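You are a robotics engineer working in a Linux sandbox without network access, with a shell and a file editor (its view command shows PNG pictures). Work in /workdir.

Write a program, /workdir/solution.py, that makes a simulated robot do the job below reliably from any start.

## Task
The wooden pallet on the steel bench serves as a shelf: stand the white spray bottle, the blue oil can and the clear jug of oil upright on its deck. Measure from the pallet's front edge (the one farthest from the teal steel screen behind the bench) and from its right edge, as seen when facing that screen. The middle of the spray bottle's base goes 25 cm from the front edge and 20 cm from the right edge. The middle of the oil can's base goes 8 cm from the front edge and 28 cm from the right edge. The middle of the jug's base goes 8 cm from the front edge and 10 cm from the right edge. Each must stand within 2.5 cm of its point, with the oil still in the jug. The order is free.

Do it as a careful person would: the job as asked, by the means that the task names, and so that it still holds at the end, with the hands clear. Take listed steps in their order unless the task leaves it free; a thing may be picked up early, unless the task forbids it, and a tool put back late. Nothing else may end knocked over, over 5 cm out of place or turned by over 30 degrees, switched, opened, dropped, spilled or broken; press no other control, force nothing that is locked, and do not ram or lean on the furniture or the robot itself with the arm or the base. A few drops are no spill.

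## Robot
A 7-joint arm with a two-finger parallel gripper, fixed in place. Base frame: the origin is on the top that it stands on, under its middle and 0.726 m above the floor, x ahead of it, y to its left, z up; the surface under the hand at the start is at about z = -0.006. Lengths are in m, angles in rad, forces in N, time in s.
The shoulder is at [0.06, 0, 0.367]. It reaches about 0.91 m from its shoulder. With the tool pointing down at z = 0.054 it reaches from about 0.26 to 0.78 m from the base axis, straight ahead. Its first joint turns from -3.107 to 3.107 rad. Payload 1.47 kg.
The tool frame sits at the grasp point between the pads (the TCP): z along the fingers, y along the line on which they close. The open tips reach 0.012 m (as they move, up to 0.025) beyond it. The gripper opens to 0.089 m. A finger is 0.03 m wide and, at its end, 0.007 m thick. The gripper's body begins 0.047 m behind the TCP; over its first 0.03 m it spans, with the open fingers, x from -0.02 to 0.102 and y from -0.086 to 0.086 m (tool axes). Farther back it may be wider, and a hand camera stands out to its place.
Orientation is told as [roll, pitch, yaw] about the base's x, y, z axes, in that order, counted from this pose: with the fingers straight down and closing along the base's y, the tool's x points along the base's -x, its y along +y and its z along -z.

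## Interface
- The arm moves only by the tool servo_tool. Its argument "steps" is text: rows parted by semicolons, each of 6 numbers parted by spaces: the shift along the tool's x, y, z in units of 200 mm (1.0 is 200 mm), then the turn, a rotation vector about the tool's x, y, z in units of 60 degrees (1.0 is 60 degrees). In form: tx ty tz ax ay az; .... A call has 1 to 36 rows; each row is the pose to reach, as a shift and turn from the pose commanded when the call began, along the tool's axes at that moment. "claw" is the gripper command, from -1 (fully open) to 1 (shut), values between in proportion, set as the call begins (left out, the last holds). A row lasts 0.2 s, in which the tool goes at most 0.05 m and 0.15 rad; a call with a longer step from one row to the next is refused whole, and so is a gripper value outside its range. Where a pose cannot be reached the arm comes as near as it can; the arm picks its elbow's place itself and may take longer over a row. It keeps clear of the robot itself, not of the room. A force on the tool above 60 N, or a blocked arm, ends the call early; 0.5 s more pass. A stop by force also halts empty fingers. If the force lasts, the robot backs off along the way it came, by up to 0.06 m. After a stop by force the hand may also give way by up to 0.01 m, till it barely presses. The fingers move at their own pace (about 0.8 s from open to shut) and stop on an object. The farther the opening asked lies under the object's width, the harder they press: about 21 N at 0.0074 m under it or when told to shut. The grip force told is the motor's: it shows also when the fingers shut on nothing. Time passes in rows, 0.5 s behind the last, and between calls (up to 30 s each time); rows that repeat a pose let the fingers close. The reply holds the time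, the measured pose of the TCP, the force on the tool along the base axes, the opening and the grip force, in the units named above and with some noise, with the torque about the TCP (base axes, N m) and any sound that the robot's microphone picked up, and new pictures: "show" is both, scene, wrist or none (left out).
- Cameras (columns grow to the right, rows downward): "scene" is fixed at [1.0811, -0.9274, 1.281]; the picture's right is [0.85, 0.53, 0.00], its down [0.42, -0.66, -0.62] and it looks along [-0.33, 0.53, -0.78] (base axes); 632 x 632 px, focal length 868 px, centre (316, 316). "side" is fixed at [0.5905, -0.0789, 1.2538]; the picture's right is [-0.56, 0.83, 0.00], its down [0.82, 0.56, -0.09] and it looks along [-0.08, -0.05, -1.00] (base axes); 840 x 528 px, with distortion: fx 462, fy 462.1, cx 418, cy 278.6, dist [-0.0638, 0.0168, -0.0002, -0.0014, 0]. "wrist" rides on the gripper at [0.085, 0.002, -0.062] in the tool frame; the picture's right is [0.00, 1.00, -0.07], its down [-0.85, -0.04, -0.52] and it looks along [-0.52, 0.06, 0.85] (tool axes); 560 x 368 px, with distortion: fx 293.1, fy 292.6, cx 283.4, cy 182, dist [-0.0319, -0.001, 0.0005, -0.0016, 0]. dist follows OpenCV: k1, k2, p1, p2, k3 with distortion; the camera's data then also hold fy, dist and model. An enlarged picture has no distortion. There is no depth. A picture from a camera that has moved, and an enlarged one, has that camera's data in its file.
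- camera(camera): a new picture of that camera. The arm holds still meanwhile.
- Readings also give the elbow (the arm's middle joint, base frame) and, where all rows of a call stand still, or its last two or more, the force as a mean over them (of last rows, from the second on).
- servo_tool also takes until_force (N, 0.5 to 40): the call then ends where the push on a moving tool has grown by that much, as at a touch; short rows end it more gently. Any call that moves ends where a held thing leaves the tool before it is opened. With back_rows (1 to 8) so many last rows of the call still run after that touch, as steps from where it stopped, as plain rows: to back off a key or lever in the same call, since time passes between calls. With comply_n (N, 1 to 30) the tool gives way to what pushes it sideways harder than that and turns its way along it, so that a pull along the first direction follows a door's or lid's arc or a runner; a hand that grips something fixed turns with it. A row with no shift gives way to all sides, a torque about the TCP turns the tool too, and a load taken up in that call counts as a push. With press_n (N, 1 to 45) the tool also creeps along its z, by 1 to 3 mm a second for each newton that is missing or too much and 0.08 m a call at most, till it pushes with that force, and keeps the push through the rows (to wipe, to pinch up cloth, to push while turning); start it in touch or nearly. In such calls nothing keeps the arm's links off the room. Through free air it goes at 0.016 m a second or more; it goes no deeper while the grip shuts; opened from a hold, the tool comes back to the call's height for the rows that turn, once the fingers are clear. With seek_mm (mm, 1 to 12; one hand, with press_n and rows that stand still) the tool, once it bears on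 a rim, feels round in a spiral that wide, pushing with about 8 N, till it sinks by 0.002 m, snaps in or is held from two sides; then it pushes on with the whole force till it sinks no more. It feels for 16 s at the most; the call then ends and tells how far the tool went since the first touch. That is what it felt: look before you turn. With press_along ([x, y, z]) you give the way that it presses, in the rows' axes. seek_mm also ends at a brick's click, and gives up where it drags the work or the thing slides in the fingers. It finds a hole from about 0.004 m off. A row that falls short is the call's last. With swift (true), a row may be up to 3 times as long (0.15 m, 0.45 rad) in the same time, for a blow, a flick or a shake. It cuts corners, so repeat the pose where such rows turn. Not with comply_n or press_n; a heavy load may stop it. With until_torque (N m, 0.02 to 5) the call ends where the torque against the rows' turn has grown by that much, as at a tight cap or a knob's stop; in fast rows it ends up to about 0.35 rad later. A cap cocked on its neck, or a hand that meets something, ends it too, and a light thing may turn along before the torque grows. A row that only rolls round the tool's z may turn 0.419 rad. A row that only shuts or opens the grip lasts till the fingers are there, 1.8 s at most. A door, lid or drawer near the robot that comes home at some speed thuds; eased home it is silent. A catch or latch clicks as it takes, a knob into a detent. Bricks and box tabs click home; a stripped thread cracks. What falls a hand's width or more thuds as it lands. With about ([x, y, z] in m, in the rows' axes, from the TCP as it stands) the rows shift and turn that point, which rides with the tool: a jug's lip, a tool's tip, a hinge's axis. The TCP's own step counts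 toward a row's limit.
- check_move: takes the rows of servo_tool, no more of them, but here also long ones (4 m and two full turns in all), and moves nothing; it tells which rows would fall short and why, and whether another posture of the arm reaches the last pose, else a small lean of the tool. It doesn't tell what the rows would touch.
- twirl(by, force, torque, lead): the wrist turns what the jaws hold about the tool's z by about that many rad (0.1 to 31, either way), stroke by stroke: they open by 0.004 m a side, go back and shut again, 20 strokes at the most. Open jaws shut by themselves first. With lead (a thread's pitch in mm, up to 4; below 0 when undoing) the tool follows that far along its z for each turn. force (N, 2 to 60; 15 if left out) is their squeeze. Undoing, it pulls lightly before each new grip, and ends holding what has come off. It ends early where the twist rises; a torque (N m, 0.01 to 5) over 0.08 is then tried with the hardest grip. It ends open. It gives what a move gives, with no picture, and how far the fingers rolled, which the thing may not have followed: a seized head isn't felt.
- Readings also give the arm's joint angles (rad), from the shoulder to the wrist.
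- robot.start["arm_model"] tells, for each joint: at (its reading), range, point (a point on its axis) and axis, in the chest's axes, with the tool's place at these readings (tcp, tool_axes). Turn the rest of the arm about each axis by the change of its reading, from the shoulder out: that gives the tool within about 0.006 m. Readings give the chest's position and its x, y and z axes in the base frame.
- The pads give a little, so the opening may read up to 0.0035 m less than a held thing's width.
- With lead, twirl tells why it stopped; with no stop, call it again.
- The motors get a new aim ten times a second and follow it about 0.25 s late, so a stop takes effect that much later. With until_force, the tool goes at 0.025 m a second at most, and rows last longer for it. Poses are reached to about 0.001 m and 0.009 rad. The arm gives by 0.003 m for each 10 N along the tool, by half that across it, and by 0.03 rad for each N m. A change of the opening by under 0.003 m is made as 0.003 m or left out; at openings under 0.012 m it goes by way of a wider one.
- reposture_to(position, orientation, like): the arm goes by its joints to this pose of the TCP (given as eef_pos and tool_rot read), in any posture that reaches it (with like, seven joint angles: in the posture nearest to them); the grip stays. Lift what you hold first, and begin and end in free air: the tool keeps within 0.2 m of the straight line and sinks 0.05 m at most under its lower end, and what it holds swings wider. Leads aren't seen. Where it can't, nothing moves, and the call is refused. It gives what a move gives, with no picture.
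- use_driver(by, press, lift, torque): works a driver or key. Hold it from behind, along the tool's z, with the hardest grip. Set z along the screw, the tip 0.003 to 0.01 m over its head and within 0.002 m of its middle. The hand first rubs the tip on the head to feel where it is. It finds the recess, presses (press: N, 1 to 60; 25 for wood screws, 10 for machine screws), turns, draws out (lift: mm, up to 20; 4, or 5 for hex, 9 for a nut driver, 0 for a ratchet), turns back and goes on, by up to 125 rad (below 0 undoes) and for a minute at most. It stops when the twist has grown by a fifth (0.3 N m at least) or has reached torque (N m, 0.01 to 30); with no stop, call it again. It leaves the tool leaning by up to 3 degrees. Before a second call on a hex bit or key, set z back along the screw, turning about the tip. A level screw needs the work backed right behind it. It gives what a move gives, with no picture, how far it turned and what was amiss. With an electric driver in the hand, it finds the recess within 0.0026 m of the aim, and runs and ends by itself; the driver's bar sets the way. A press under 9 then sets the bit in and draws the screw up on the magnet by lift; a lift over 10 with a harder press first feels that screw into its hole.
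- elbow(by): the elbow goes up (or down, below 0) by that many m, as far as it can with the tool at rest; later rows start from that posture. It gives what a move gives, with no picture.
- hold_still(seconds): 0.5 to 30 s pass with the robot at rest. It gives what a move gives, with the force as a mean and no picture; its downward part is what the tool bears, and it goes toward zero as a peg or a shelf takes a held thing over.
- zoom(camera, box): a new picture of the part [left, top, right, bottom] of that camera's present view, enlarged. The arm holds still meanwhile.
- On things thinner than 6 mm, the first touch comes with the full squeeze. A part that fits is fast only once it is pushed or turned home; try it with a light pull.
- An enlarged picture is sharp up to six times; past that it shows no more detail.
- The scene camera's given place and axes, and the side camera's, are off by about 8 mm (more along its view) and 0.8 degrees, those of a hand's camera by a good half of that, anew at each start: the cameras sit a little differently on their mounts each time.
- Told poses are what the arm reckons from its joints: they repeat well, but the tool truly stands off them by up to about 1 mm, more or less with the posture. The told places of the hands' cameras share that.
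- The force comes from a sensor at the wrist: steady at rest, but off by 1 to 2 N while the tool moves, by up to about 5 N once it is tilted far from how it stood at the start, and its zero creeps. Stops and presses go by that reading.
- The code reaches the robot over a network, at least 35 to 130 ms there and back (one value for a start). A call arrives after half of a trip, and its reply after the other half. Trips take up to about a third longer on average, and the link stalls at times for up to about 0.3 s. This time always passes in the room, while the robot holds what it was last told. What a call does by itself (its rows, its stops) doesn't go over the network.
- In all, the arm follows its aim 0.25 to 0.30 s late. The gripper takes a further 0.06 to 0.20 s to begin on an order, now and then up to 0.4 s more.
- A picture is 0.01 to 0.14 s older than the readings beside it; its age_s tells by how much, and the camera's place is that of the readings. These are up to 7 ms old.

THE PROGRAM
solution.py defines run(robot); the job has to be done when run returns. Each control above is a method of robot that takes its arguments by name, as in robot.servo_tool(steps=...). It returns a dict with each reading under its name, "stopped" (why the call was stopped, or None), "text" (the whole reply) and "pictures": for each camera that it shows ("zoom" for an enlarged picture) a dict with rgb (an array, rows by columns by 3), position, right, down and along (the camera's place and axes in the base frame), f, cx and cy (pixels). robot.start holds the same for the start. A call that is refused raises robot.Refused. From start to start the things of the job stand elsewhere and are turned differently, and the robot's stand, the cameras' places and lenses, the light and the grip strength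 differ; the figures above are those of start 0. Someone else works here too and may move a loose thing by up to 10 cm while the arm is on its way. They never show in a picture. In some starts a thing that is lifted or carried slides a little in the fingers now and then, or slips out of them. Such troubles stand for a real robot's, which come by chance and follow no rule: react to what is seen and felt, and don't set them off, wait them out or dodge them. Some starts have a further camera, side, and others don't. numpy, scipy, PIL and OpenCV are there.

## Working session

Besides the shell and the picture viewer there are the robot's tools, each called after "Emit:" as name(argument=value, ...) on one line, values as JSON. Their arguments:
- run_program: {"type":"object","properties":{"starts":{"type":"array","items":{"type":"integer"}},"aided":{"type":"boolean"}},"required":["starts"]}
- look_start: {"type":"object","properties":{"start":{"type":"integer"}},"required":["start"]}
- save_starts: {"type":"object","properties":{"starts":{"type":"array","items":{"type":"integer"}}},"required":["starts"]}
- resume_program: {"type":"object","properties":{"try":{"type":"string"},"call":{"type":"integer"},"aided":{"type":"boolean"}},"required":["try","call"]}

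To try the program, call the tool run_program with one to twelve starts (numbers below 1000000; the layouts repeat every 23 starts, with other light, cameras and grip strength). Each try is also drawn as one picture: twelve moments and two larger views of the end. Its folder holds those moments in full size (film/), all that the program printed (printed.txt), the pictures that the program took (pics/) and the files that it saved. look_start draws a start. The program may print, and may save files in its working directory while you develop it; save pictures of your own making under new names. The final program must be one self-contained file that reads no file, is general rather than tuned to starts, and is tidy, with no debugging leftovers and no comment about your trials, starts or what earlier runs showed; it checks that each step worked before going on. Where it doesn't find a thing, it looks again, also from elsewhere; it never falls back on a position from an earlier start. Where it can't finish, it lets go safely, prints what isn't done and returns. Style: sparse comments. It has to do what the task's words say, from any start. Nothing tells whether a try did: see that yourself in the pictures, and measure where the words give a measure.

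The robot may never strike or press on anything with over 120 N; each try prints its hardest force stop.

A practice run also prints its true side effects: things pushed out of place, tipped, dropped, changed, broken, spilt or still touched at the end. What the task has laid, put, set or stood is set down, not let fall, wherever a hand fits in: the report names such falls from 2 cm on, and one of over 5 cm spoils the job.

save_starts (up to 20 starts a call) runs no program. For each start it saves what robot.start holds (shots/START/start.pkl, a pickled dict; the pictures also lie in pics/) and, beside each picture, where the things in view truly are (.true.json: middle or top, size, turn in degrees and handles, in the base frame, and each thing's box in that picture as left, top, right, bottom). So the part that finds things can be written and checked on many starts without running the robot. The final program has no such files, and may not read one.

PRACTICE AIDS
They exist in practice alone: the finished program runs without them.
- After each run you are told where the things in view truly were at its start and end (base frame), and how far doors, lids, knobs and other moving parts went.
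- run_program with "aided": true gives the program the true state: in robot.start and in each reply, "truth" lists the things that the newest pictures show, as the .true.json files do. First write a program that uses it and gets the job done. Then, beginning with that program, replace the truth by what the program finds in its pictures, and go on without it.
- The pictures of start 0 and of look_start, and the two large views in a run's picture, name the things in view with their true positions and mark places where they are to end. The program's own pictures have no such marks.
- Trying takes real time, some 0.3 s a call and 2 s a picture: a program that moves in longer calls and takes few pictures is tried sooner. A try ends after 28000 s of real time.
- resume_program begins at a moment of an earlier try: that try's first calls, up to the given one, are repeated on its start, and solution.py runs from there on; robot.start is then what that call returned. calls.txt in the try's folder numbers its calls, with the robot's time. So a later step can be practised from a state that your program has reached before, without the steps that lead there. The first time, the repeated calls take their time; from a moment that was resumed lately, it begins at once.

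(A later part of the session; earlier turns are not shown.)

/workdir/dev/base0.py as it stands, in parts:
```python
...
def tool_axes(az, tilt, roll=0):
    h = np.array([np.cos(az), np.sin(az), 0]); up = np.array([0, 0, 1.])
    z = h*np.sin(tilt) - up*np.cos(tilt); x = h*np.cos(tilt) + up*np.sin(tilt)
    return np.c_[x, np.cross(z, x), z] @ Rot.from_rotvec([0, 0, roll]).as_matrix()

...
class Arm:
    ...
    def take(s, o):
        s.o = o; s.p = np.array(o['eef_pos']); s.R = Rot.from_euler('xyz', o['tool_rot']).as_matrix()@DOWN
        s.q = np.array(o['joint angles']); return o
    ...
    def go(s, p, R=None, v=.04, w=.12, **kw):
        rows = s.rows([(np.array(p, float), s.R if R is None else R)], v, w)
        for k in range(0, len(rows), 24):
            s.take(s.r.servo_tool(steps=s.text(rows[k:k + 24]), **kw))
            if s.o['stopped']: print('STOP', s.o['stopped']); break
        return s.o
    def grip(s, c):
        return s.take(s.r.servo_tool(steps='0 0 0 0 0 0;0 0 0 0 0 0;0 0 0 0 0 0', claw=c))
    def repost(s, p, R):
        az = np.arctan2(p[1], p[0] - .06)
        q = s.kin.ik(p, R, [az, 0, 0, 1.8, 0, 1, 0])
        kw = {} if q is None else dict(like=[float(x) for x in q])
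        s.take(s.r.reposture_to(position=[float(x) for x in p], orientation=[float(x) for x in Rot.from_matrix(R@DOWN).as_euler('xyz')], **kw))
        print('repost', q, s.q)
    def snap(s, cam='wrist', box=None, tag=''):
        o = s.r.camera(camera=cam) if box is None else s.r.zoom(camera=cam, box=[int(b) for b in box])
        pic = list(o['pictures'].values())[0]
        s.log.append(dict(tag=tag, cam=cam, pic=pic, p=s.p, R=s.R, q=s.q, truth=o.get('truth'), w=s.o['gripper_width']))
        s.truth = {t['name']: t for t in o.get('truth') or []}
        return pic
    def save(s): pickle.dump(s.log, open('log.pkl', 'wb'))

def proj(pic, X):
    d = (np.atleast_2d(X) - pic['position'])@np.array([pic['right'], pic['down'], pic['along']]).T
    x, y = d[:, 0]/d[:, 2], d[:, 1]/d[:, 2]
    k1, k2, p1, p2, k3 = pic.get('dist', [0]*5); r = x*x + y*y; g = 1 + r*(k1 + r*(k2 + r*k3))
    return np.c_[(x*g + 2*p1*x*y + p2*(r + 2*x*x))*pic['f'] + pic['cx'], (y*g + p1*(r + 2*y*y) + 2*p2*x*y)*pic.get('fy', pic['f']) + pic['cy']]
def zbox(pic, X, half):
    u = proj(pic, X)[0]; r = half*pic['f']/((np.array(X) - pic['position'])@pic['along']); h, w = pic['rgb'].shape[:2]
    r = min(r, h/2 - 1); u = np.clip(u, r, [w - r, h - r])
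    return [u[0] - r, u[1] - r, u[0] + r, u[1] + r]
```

Emit:
run_program(starts=[3], aided=true)

```text
start 3: the program ran to its end; ended at 41 s after 36 calls; force stops 0; side effects: none; picture: runs/003_start3/film.png
truly, at the start (base frame, m): spray bottle middle [0.394, 0.345, 0.126], turned -131.0 degrees; front of the pallet top [0.763, 0.256, 0.121], turned -131.0 degrees; oil can middle [0.517, 0.53, 0.08], turned -46.0 degrees; oil jug middle [0.173, 0.292, 0.064], turned -133.0 degrees; flapped carton left flap middle [0.434, -0.194, 0.12], turned to 130.0 degrees (shut 0.0, open 130.0); rusty steel sleeve middle [0.491, -0.073, 0.084], turned -128.0 degrees; steel sleeve middle [0.487, -0.024, 0.082], turned -142.0 degrees; steel sleeve middle [0.459, -0.082, 0.057], turned 77.0 degrees; steel sleeve middle [0.467, -0.052, 0.058], turned 23.0 degrees; steel sleeve middle [0.412, -0.049, 0.045], turned 81.0 degrees; flapped carton near flap middle [0.257, -0.16, 0.085], turned to 186.0 degrees (shut 0.0, open 186.0); steel sleeve middle [0.47, 0.032, 0.067], turned 23.0 degrees; steel sleeve middle [0.485, -0.014, 0.06], turned -5.0 degrees; crumpled plastic bag middle [0.358, -0.278, 0.114]; steel sleeve middle [0.534, 0.001, 0.072], turned -79.0 degrees; steel sleeve middle [0.456, 0.056, 0.061], turned 76.0 degrees
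truly, at the end (base frame, m): spray bottle middle [0.394, 0.345, 0.126], turned -131.0 degrees; front of the pallet top [0.763, 0.256, 0.121], turned -131.0 degrees; oil can middle [0.517, 0.53, 0.08], turned -46.0 degrees; oil jug middle [0.173, 0.292, 0.064], turned -133.0 degrees; spray bottle trigger middle [0.419, 0.373, 0.217], turned to -0.0 degrees (shut 0.0, open 20.0)
truly, parts that move: flapped carton left flap turns from 0 (shut) to 130 (open) degrees: 130 at the start, 130 to 130 on the way, 130 at the end; flapped carton near flap turns from 0 (shut) to 186 (open) degrees: 186 at the start, 186 to 186 on the way, 186 at the end; spray bottle trigger turns from 0 (shut) to 20 (open) degrees: -0 at the start, -0 to -0 on the way, -0 at the end; lined carton near flap turns from 0 (shut) to 186 (open) degrees: 186 at the start, 186 to 186 on the way, 186 at the end; lined carton right flap turns from 0 (shut) to 256 (open) degrees: 256 at the start, 256 to 256 on the way, 256 at the end
urn about the tool's z of: [6.109, -6.109]
chest position: [-0.0001, 0.0002, 0.3671]
chest axes: [[1.0, 0.0, 0.0], [0.0, 1.0, 0.0], [0.0, 0.0, 1.0]]
[ 0.803  0.368 -0.161  1.864 -0.033 -0.658  1.655] [0.6201 0.4504 0.55  ]
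oil can [ 0.37   0.483  0.541  1.752 -0.456  0.499  0.295] [0.0005 0.0004 0.0004]
spray bottle [ 0.262 -0.421  0.513  2.505  0.417  0.536 -0.325] [ 0.0003 -0.0004  0.0002]
oil jug [ 0.475 -0.579  0.613  2.477  0.428  0.991 -0.37 ] [ 0.0002 -0.0002 -0.0002]
{'stopped': None, 'text': 'would fall short: row 2 (row 2: the arm is stretched; short by 0.508 m and 0.0 rad; no clear posture reaches the last pose from here)', 'would fall short': 'row 2 (row 2: the arm is stretched; short by 0.508 m and 0.0 rad; no clear posture reaches the last pose from here)', 'truth': [{'name': 'spray bottle', 'centre': [0.394, 0.345, 0.126], 'size': [0.111, 0.058, 0.27], 'yaw': -131.0, 'tilt': 0, 'foot_top_z': [-0.009, 0.261]}, {'name': 'front of the pallet', 'top': [0.763, 0.256, 0.121], 'size': [0.26, 0.32], 'yaw': -131.0}, {'name': 'oil can', 'centre': [0.517, 0.53, 0.08], 'size': [0.178, 0.082, 0.178], 'yaw': -46.0, 'tilt': 0, 'foot_top_z': [-0.009, 0.17], 'handles': [[0.578, 0.468, 0.049]]}, {'name': 'oil jug', 'centre': [0.173, 0.292, 0.064], 'size': [0.173, 0.12, 0.145], 'yaw': -133.0, 'tilt': 0, 'foot_top_z': [-0.009, 0.136], 'handles': [[0.118, 0.233, 0.071]]}, {'name': 'spray bottle trigger', 'centre': [0.419, 0.373, 0.217], 'handles': [[0.423, 0.378, 0.211]], 'moves': 'turns', 'axis': [-0.75, 0.66, 0.0], 'pivot': [0.416, 0.37, 0.239], 'now': -0.0, 'shut_open': [0.0, 20.0]}], 'pictures': {}}
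{'stopped': None, 'text': 'taken', 'taken': '', 'truth': [{'name': 'spray bottle', 'centre': [0.394, 0.345, 0.126], 'size': [0.111, 0.058, 0.27], 'yaw': -131.0, 'tilt': 0, 'foot_top_z': [-0.009, 0.261]}, {'name': 'front of the pallet', 'top': [0.763, 0.256, 0.121], 'size': [0.26, 0.32], 'yaw': -131.0}, {'name': 'oil can', 'centre': [0.517, 0.53, 0.08], 'size': [0.178, 0.082, 0.178], 'yaw': -46.0, 'tilt': 0, 'foot_top_z': [-0.009, 0.17], 'handles': [[0.578, 0.468, 0.049]]}, {'name': 'oil jug', 'centre': [0.173, 0.292, 0.064], 'size': [0.173, 0.12, 0.145], 'yaw': -133.0, 'tilt': 0, 'foot_top_z': [-0.009, 0.136], 'handles': [[0.118, 0.233, 0.071]]}, {'name': 'spray bottle trigger', 'centre': [0.419, 0.373, 0.217], 'handles': [[0.423, 0.378, 0.211]], 'moves': 'turns', 'axis': [-0.75, 0.66, 0.0], 'pivot': [0.416, 0.37, 0.239], 'now': -0.0, 'shut_open': [0.0, 20.0]}]}
```

```bash
cd /workdir; ls runs/003_start3 runs/003_start3/pics; head -c 2500 runs/003_start3/printed.txt; cat > dev/show.py <<'E'
import pickle,sys,numpy as np,cv2
def sheet(ims,nc,out,W=None):
    if W: ims=[cv2.resize(i,(W,int(i.shape[0]*W/i.shape[1])),interpolation=cv2.INTER_AREA) for i in ims]
    h=max(i.shape[0] for i in ims); w=max(i.shape[1] for i in ims)
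    ims=[cv2.copyMakeBorder(i,0,h-i.shape[0],0,w-i.shape[1],0) for i in ims]
    while len(ims)%nc: ims.append(ims[0]*0)
    cv2.imwrite(out,np.vstack([np.hstack(ims[k:k+nc]) for k in range(0,len(ims),nc)]))
if __name__=='__main__':
    L=pickle.load(open(sys.argv[1],'rb'))
    sheet([L[int(i)]['pic']['rgb'][:,:,::-1].copy() for i in sys.argv[4:]],int(sys.argv[3]),sys.argv[2])
E
python3 -c "
import pickle
for i,l in enumerate(pickle.load(open('runs/003_start3/log.pkl','rb'))): print(i,l['tag'],l['cam'],l['pic']['rgb'].shape,l['pic']['f'],l['pic']['cx'],l['pic']['cy'],l['pic']['along'])"
python3 dev/show.py runs/003_start3/log.pkl v/a.jpg 3 0 1 2 12 16 14
```

```text
runs/003_start3:
calls.txt
film
film.png
log.pkl
pics
printed.txt
solution.py

runs/003_start3/pics:
000_scene.json
000_scene.png
000_side.json
000_side.png
000_wrist.json
000_wrist.png
001_zoom.json
001_zoom.png
002_zoom.json
002_zoom.png
003_zoom.json
003_zoom.png
006_scene.json
006_scene.png
007_side.json
007_side.png
009_scene.json
009_scene.png
013_zoom.json
013_zoom.png
014_side.json
014_side.png
016_zoom.json
016_zoom.png
018_zoom.json
018_zoom.png
021_zoom.json
021_zoom.png
026_wrist.json
026_wrist.png
027_zoom.json
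027_zoom.png
032_wrist.json
032_wrist.png
033_zoom.json
033_zoom.png
038_wrist.json
038_wrist.png
039_zoom.json
039_zoom.png
042_wrist.json
042_wrist.png
repost [ 0.4684 -0.2727  0.0568  2.2272  0.0164  1.1866  1.497 ] [ 0.518 -0.271  0.014  2.227  0.     1.189  1.508]
time: 5.8
eef_pos: [0.4001, 0.1997, 0.3598]
tool_rot: [0.002, 0.004, 2.164]
contact_force: [-0.5, -0.4, 0.0]
moment: [0.05, -0.06, 0.0]
gripper_width: 0.0888
gripper_force: 0.2
joint angles: [0.518, -0.271, 0.014, 2.227, 0.0, 1.189, 1.508]
elbow: [0.036, -0.013, 0.663]
chest position: [-0.0001, 0.0002, 0.3671]
chest axes: [[1.0, 0.0, 0.0], [0.0, 1.0, 0.0], [0.0, 0.0, 1.0]]
time: 9.6
eef_pos: [0.3996, 0.2004, 0.3601]
tool_rot: [-0.004, -0.001, -2.552]
contact_force: [0.0, -0.1, 0.0]
moment: [0.01, 0.0, 0.0]
gripper_width: 0.0888
gripper_force: 0.1
joint angles: [0.672, -0.272, -0.127, 2.224, -0.033, 1.19, -0.028]
elbow: [0.0419, -0.023, 0.6629]
joints allow a turn about the tool's z of: [3.142, -3.142]
chest position: [-0.0001, 0.0002, 0.3671]
chest axes: [[1.0, 0.0, 0.0], [0.0, 1.0, 0.0], [0.0, 0.0, 1.0]]
[ 1.189  0.442 -0.705  1.85  -0.227 -0.674  0.463] [0.6206 0.4502 0.5496]
time: 17.1
eef_pos: [0.6202, 0.4502, 0.5487]
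tool_rot: [-0.096, 1.567, -2.559]
contact_force: [-0.3, 0.3, -0.3]
mean force: [-0.17, 0.25, -0.18]
moment: [0.01, -0.03, -0.06]
gripper_width: 0.0444
gripper_force: 0.1
joint angles: [1.19, 0.443, -0.705, 1.852, -0.223, -0.675, 0.459]
elbow: [0.1519, 0.138, 0.6152]
joints allow a turn about the tool's z of: [6.109, -6.109]
chest position: [-0.0001, 0.0002, 0.3671]
chest axes: [[1.0, 0.0, 0.0], [0.0, 1.0, 0.0], [0.0, 0.0, 1.0]]
time: 19.1
eef_pos: [0.6203, 0.4502, 0.5487]
tool_rot: [-0.082, 1.567, -2.544]
contact_force: [-0.3, 0.2, -0.3]
mean force: [-0.24, 0.27, -0.29]
moment: [0.02, -0.04, -0.05]
gripper_width: 0.0
gripper_force: 22.8
joint angles: [1.19, 0.443, -0.705, 1.852, -0.223, -0.675, 0.459]
elbow: [0.1519, 0.138, 0.6152]
joints allow a turn about the tool's z of: [6.109, -6.109]
chest position: [-0.0001, 0.0002, 0.3671]
chest axes: [[1.0, 0.0, 0.0], [0.0, 1.0, 0.0], [0.0, 0.0, 1.0]]
[ 0.803  0.368 -0.161  1.864 -0.033 -0.658  1.655] [0.6201 0.4504 0.55  ]
oil can [ 0.37   0.483  0.541  1.752 -0.456  0.499  0.295] [0.0005 0.0004 0.0004]
spray bottle [ 0.262 -0.421  0.513  2.505  0.417  0.536 -0.325] [ 0.0003 -0.0004  0.0002]
oil jug [ 0.475 -0.579  0.613  2.477  0.428  0.991 -0.37 ] [ 0.0002 -0.0002 -0.0002]
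{'stopped': None, 'text': 'would fall short: row 2 (row 2: the arm is stretched; short by 0.508 m and 0.0 rad; no clear posture reaches the last pose from here)', 'would fall short': 'row 2 (row 2: the arm is s0 oil can scene (632, 632, 3) 2440.2 973.9 -390.3 [ 0.5292 -0.6472 -0.5487]
1 oil jug scene (632, 632, 3) 2375.3 -225.2 -430.3 [ 0.5292 -0.6472 -0.5487]
2 spray bottle scene (632, 632, 3) 1845.3 350.0 -43.1 [ 0.5292 -0.6472 -0.5487]
3 hand scene (632, 632, 3) 706.6 316.0 316.0 [ 0.5292 -0.6472 -0.5487]
4 hand side (528, 840, 3) 595.1 400.0 256.1 [-0.0159 -0.1448 -0.9893]
5 hand scene (632, 632, 3) 706.6 316.0 316.0 [ 0.5292 -0.6472 -0.5487]
6 hand side (526, 840, 3) 863.8 355.8 197.2 [-0.0159 -0.1448 -0.9893]
7 hand side (528, 840, 3) 595.1 400.0 256.1 [-0.0159 -0.1448 -0.9893]
8 hand side (526, 840, 3) 863.8 355.8 197.2 [-0.0159 -0.1448 -0.9893]
9 hand side (526, 840, 3) 863.8 355.8 197.2 [-0.0159 -0.1448 -0.9893]
10 hand side (526, 840, 3) 863.8 355.1 195.8 [-0.0159 -0.1448 -0.9893]
11 oil can wrist (368, 560, 3) 267.9 281.4 189.3 [-0.0843 -0.0298 -0.996 ]
12 oil can wrist (369, 560, 3) 471.2 279.7 187.6 [-0.0843 -0.03   -0.996 ]
13 spray bottle wrist (368, 560, 3) 267.9 281.4 189.3 [-0.082  -0.0259 -0.9963]
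14 spray bottle wrist (369, 560, 3) 493.3 280.6 186.8 [-0.082  -0.0261 -0.9963]
15 oil jug wrist (368, 560, 3) 267.9 281.4 189.3 [-0.1714 -0.3254 -0.93  ]
16 oil jug wrist (369, 560, 3) 582.8 278.5 187.2 [-0.1712 -0.3252 -0.9301]
```

View /workdir/v/a.jpg

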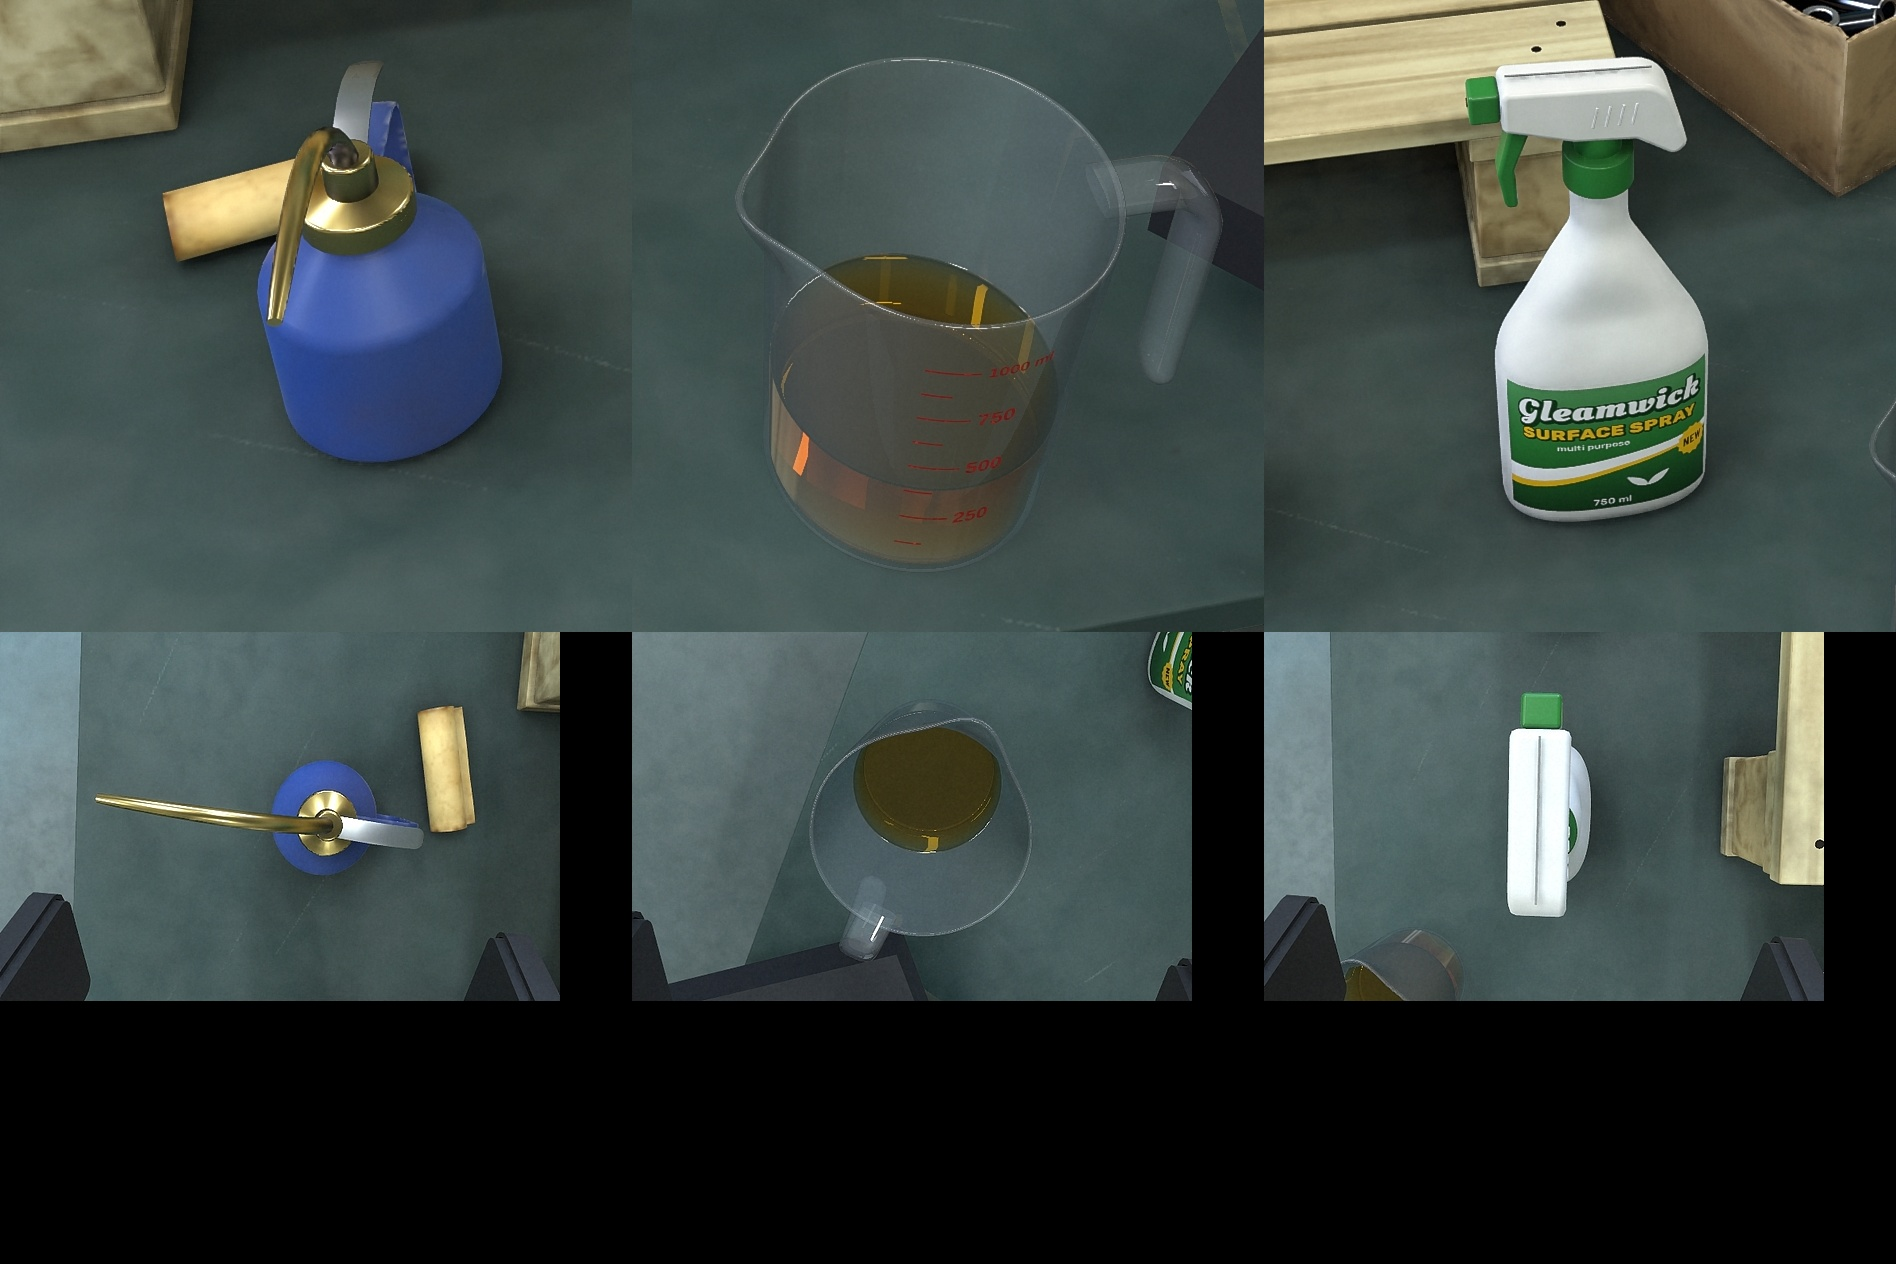

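```bash
cd /workdir; cat > dev/ortho.py <<'E'
import sys; sys.path.insert(0,'/workdir/dev')
from base0 import *
from show import sheet
def ortho(pic,o,ex,ey,xr,yr,res=0.0005,grid=0.02):
    xs=np.arange(xr[0],xr[1],res); ys=np.arange(yr[1],yr[0],-res)
    X,Y=np.meshgrid(xs,ys); P=o+X.reshape(-1,1)*ex+Y.reshape(-1,1)*ey
    u=proj(pic,P).reshape(*X.shape,2).astype(np.float32)
    im=cv2.remap(pic['rgb'][:,:,::-1].copy(),u,None,cv2.INTER_CUBIC)
    if grid:
        ov=im.copy()
        for x in np.arange(np.ceil(xr[0]/grid),xr[1]/grid)*grid:
            c=int(round((x-xr[0])/res)); cv2.line(ov,(c,0),(c,9999),(0,255,255),1); cv2.putText(im,'%d'%round(x*100),(c+2,12),0,.4,(0,0,255),1);cv2.putText(ov,'%d'%round(x*100),(c+2,12),0,.4,(0,0,255),1)
        for y in np.arange(np.ceil(yr[0]/grid),yr[1]/grid)*grid:
            c=int(round((yr[1]-y)/res)); cv2.line(ov,(0,c),(9999,c),(0,255,255),1); cv2.putText(im,'%d'%round(y*100),(2,c-2),0,.4,(0,0,255),1);cv2.putText(ov,'%d'%round(y*100),(2,c-2),0,.4,(0,0,255),1)
        im=cv2.addWeighted(im,.75,ov,.25,0)
    return im
E
python3 - <<'E'
import sys; sys.path.insert(0,'/workdir/dev')
from ortho import *
L=pickle.load(open('/workdir/runs/003_start3/log.pkl','rb'))
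ims=[]
for i,k in [(6,1),(8,1),(9,1),(10,0)]:
    l=L[i]; ims.append(ortho(l['pic'],l['p'],l['R'][:,2],l['R'][:,k],(-.40,.05),(-.16,.16)))
sheet(ims,2,'/workdir/v/a.jpg')
E
```

```text
(no output)
```

View /workdir/v/a.jpg

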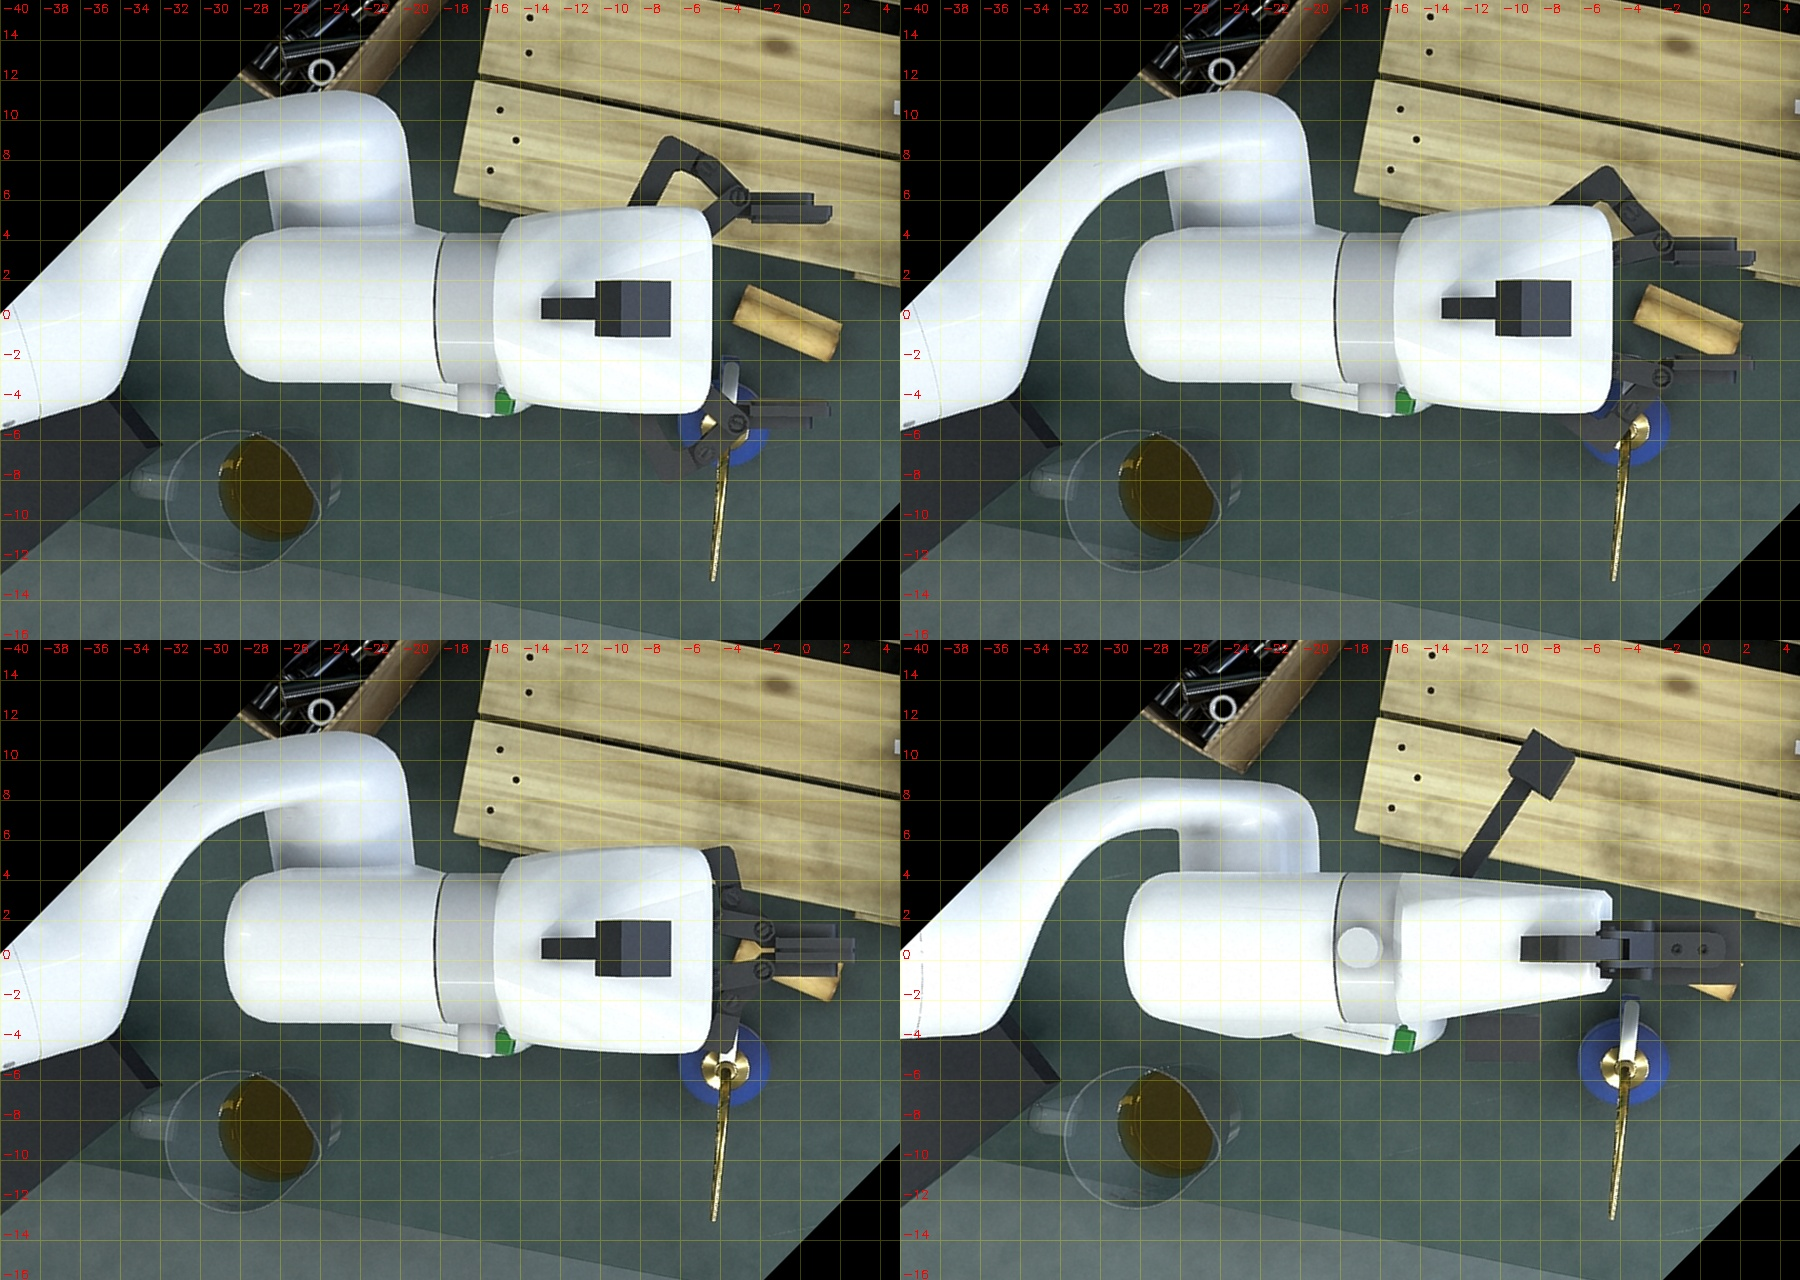

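```bash
cd /workdir; cat > dev/e2.py <<'E'
def run(robot):
    a = Arm(robot); T = {t['name']: t for t in robot.start['truth']}
    sc = robot.start['pictures']['scene']
    for n in ['oil can', 'oil jug', 'spray bottle']:
        a.snap('scene', zbox(sc, T[n]['centre'], .15 if n[0] == 's' else .12), n)
    sd = robot.start['pictures']['side']
    for n in ['oil can', 'oil jug', 'spray bottle']:
        a.snap('side', zbox(sd, T[n]['centre'], .15 if n[0] == 's' else .12), n)
    a.save()
E
cat dev/base0.py dev/e2.py > solution.py
```

```text
(no output)
```

Emit:
run_program(starts=[2,11], aided=true)

```text
start 2: the program ran to its end; ended at 1 s after 6 calls; force stops 0; side effects: none; picture: runs/004_start2/film.png
truly, at the start (base frame, m): spray bottle middle [0.341, 0.104, 0.126], turned -141.0 degrees; front of the pallet top [0.85, 0.146, 0.121], turned -142.0 degrees; oil can middle [0.618, 0.358, 0.084], turned -49.0 degrees; oil jug middle [0.327, 0.324, 0.064], turned -140.0 degrees; spray bottle trigger middle [0.369, 0.126, 0.216], turned to -0.0 degrees (shut 0.0, open 20.0)
truly, at the end (base frame, m): spray bottle middle [0.341, 0.104, 0.126], turned -141.0 degrees; front of the pallet top [0.85, 0.146, 0.121], turned -142.0 degrees; oil can middle [0.618, 0.358, 0.084], turned -49.0 degrees; oil jug middle [0.327, 0.324, 0.064], turned -140.0 degrees; spray bottle trigger middle [0.369, 0.126, 0.216], turned to -0.0 degrees (shut 0.0, open 20.0)
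truly, parts that move: spray bottle trigger turns from 0 (shut) to 20 (open) degrees: -0 at the start, -0 to -0 on the way, -0 at the end

start 11: the program ran to its end; ended at 1 s after 6 calls; force stops 0; side effects: none; picture: runs/004_start11/film.png
truly, at the start (base frame, m): spray bottle middle [0.365, -0.245, 0.132], turned 180.0 degrees; front of the pallet top [0.7, -0.438, 0.127], turned 180.0 degrees; oil can middle [0.519, -0.018, 0.088], turned -94.0 degrees; oil jug middle [0.265, 0.044, 0.069], turned 174.0 degrees; spray bottle trigger middle [0.401, -0.245, 0.222], turned to -0.0 degrees (shut 0.0, open 20.0); steel sleeve middle [0.334, -0.364, 0.072], turned -36.0 degrees; steel sleeve middle [0.347, -0.339, 0.066], turned 17.0 degrees; steel sleeve middle [0.294, -0.406, 0.087], turned 159.0 degrees; steel sleeve middle [0.339, -0.435, 0.077], turned -138.0 degrees; steel sleeve middle [0.302, -0.4, 0.065], turned -65.0 degrees; steel sleeve middle [0.365, -0.433, 0.063], turned -58.0 degrees; rusty steel sleeve middle [0.254, -0.436, 0.089], turned 172.0 degrees; steel sleeve middle [0.337, -0.367, 0.044], turned -57.0 degrees; steel sleeve middle [0.322, -0.399, 0.047], turned -69.0 degrees; steel sleeve middle [0.26, -0.404, 0.063], turned -36.0 degrees; steel sleeve middle [0.285, -0.362, 0.047], turned -163.0 degrees
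truly, at the end (base frame, m): spray bottle middle [0.365, -0.245, 0.132], turned 180.0 degrees; front of the pallet top [0.7, -0.438, 0.127], turned 180.0 degrees; oil can middle [0.519, -0.018, 0.088], turned -94.0 degrees; oil jug middle [0.265, 0.044, 0.069], turned 174.0 degrees; spray bottle trigger middle [0.401, -0.245, 0.222], turned to -0.0 degrees (shut 0.0, open 20.0); steel sleeve middle [0.334, -0.364, 0.072], turned -36.0 degrees; steel sleeve middle [0.347, -0.339, 0.066], turned 17.0 degrees; steel sleeve middle [0.294, -0.406, 0.087], turned 159.0 degrees; steel sleeve middle [0.339, -0.435, 0.077], turned -138.0 degrees; steel sleeve middle [0.302, -0.4, 0.065], turned -65.0 degrees; steel sleeve middle [0.365, -0.433, 0.063], turned -58.0 degrees; rusty steel sleeve middle [0.254, -0.436, 0.089], turned 172.0 degrees; steel sleeve middle [0.337, -0.367, 0.044], turned -57.0 degrees; steel sleeve middle [0.322, -0.399, 0.047], turned -69.0 degrees; steel sleeve middle [0.26, -0.404, 0.063], turned -36.0 degrees; steel sleeve middle [0.285, -0.362, 0.047], turned -163.0 degrees
truly, parts that move: spray bottle trigger turns from 0 (shut) to 20 (open) degrees: -0 at the start, -0 to -0 on the way, -0 at the end
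```

```bash
cd /workdir; python3 - <<'E'
import sys; sys.path.insert(0,'/workdir/dev')
from ortho import *
ims=[]
for f,i in [('004_start2',0),('004_start11',0),('003_start3',1),('003_start3',2)]:
    l=pickle.load(open(f'/workdir/runs/{f}/log.pkl','rb'))[i]
    t={x['name']:x for x in l['truth']}[l['tag']]; print(t)
    y=np.radians(t['yaw']); ex=np.array([np.cos(y),np.sin(y),0])
    o=np.r_[t['centre'][:2],t['foot_top_z'][0]]
    pic=dict(l['pic'])
    if i==2: ims.append(ortho(pic,o,ex,np.array([0,0,1.]),(-.13,.13),(.08,.29),res=.0003,grid=.01))
    else: ims.append(ortho(pic,o,ex,np.array([0,0,1.]),(-.13,.13),(-.03,.21),res=.0003,grid=.01))
sheet(ims,2,'/workdir/v/a.jpg')
E
```

```text
{'name': 'oil can', 'centre': [0.618, 0.358, 0.084], 'size': [0.185, 0.072, 0.186], 'yaw': -49.0, 'tilt': 0, 'foot_top_z': [-0.009, 0.177], 'handles': [[0.678, 0.29, 0.051]]}
{'name': 'oil can', 'centre': [0.519, -0.018, 0.088], 'size': [0.182, 0.084, 0.182], 'yaw': -94.0, 'tilt': 0, 'foot_top_z': [-0.003, 0.179], 'handles': [[0.513, -0.107, 0.055]]}
{'name': 'oil jug', 'centre': [0.173, 0.292, 0.064], 'size': [0.173, 0.12, 0.145], 'yaw': -133.0, 'tilt': 0, 'foot_top_z': [-0.009, 0.136], 'handles': [[0.118, 0.233, 0.071]]}
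{'name': 'spray bottle', 'centre': [0.394, 0.345, 0.126], 'size': [0.111, 0.058, 0.27], 'yaw': -131.0, 'tilt': 0, 'foot_top_z': [-0.009, 0.261]}
```

View /workdir/v/a.jpg

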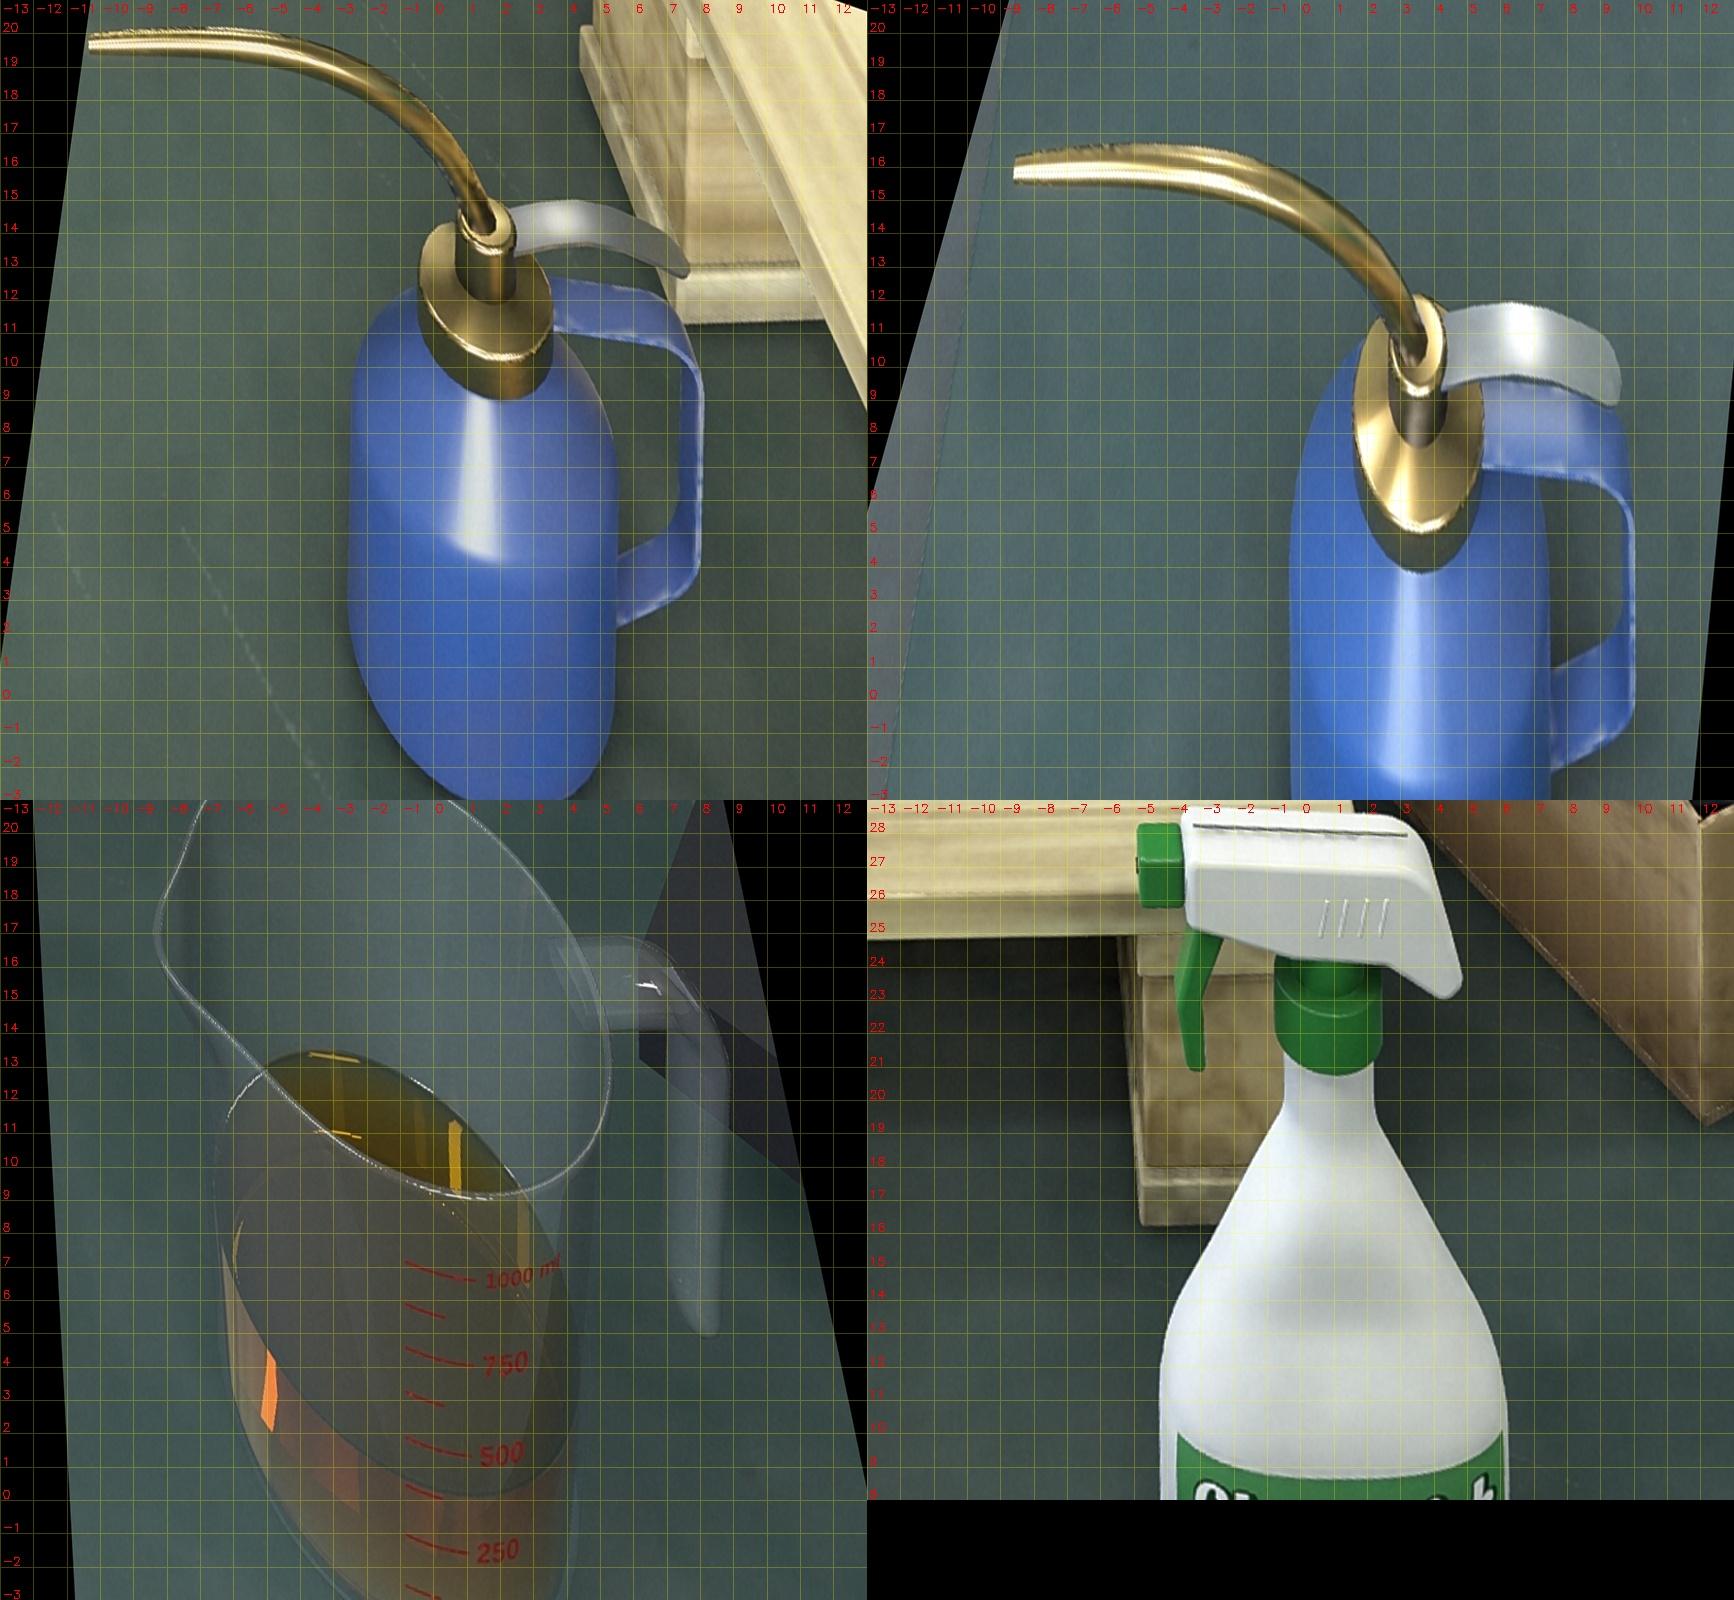

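```bash
cd /workdir; cat >> dev/base0.py <<'E'

OFF = {'oil can': None, 'oil jug': -.009, 'spray bottle': .003}
def tpose(o, n):
    t = {x['name']: x for x in o['truth']}[n]; y = np.radians(t['yaw'])
    off = OFF[n] if OFF[n] is not None else .027*t['size'][0]/.185
    return np.array([t['centre'][0] + off*np.cos(y), t['centre'][1] + off*np.sin(y), t['foot_top_z'][0]]), y, t
def rz(a): return Rot.from_rotvec([0, 0, a]).as_matrix()
def rep(a, n, tag):
    b, y, t = tpose(a.o, n); o = a.o
    print('  %-7s' % tag, 'base', b.round(3), 'rel', (b - a.p).round(3), 'yaw', t['yaw'], 'tilt', t['tilt'], 'w', o['gripper_width'], 'g', o['gripper_force'], 'F', o['contact_force'], 'M', o['moment'], o.get('sound', ''))
def trial(a, n, pt, az, tilt, opening=.089, roll=0, lean=0):
    b, y, t = tpose(a.o, n); s = t['size'][2]/.185 if n == 'oil can' else 1
    print(n, pt, az, tilt)
    R = tool_axes(y + np.radians(az), np.radians(tilt), roll)
    R = Rot.from_rotvec(lean*rz(y + np.radians(az))[:, 0]).as_matrix()@R
    p = b + rz(y)@np.array(pt)*s; pre = p - .07*R[:, 2]; c = 1 - 2*opening/.089
    a.go([a.p[0], a.p[1], .40]); a.go([pre[0], pre[1], .40], R, claw=c); a.go(pre, R); a.go(pre, R)
    b2, y2, t = tpose(a.o, n)
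    if np.linalg.norm(b2 - b) > .003:
        print('MOVED', b2 - b, y2 - y); return trial(a, n, pt, az, tilt, opening, roll, lean)
    a.go(p, R, v=.01, until_force=6); rep(a, n, 'at'); print('   q', a.q, a.p - p)
    a.grip(1); rep(a, n, 'shut')
    a.go(p + [0, 0, .03], R, v=.01); rep(a, n, 'lift')
    a.go(p + [0, 0, .13], R, v=.03); a.go(p + [0, 0, .03], R, v=.03); a.take(a.r.hold_still(seconds=5)); rep(a, n, 'moved')
    a.snap('wrist', None, n); a.snap('scene', zbox(a.r.start['pictures']['scene'], p, .2), n)
    a.go(p - [0, 0, .005], R, v=.005, until_force=6); rep(a, n, 'down')
    a.grip(c); a.go(pre, R, v=.02); rep(a, n, 'free')
E
cat > dev/e3.py <<'E'
def run(robot):
    a = Arm(robot)
    a.repost(np.array([.4, .2, .42]), tool_axes(.5, .3))
    trial(a, 'spray bottle', [.004, 0, .254], 180, 50)
    trial(a, 'oil jug', [0, .058, .128], 180, 20, .04)
    trial(a, 'oil jug', [0, .057, .11], 180, 0, .04, lean=0)
    trial(a, 'oil jug', [.088, 0, .11], 180, 0, .06)
    trial(a, 'oil can', [0, 0, .105], 135, 35, .07)
    a.save()
E
cat dev/base0.py dev/e3.py > solution.py
```

```text
(no output)
```

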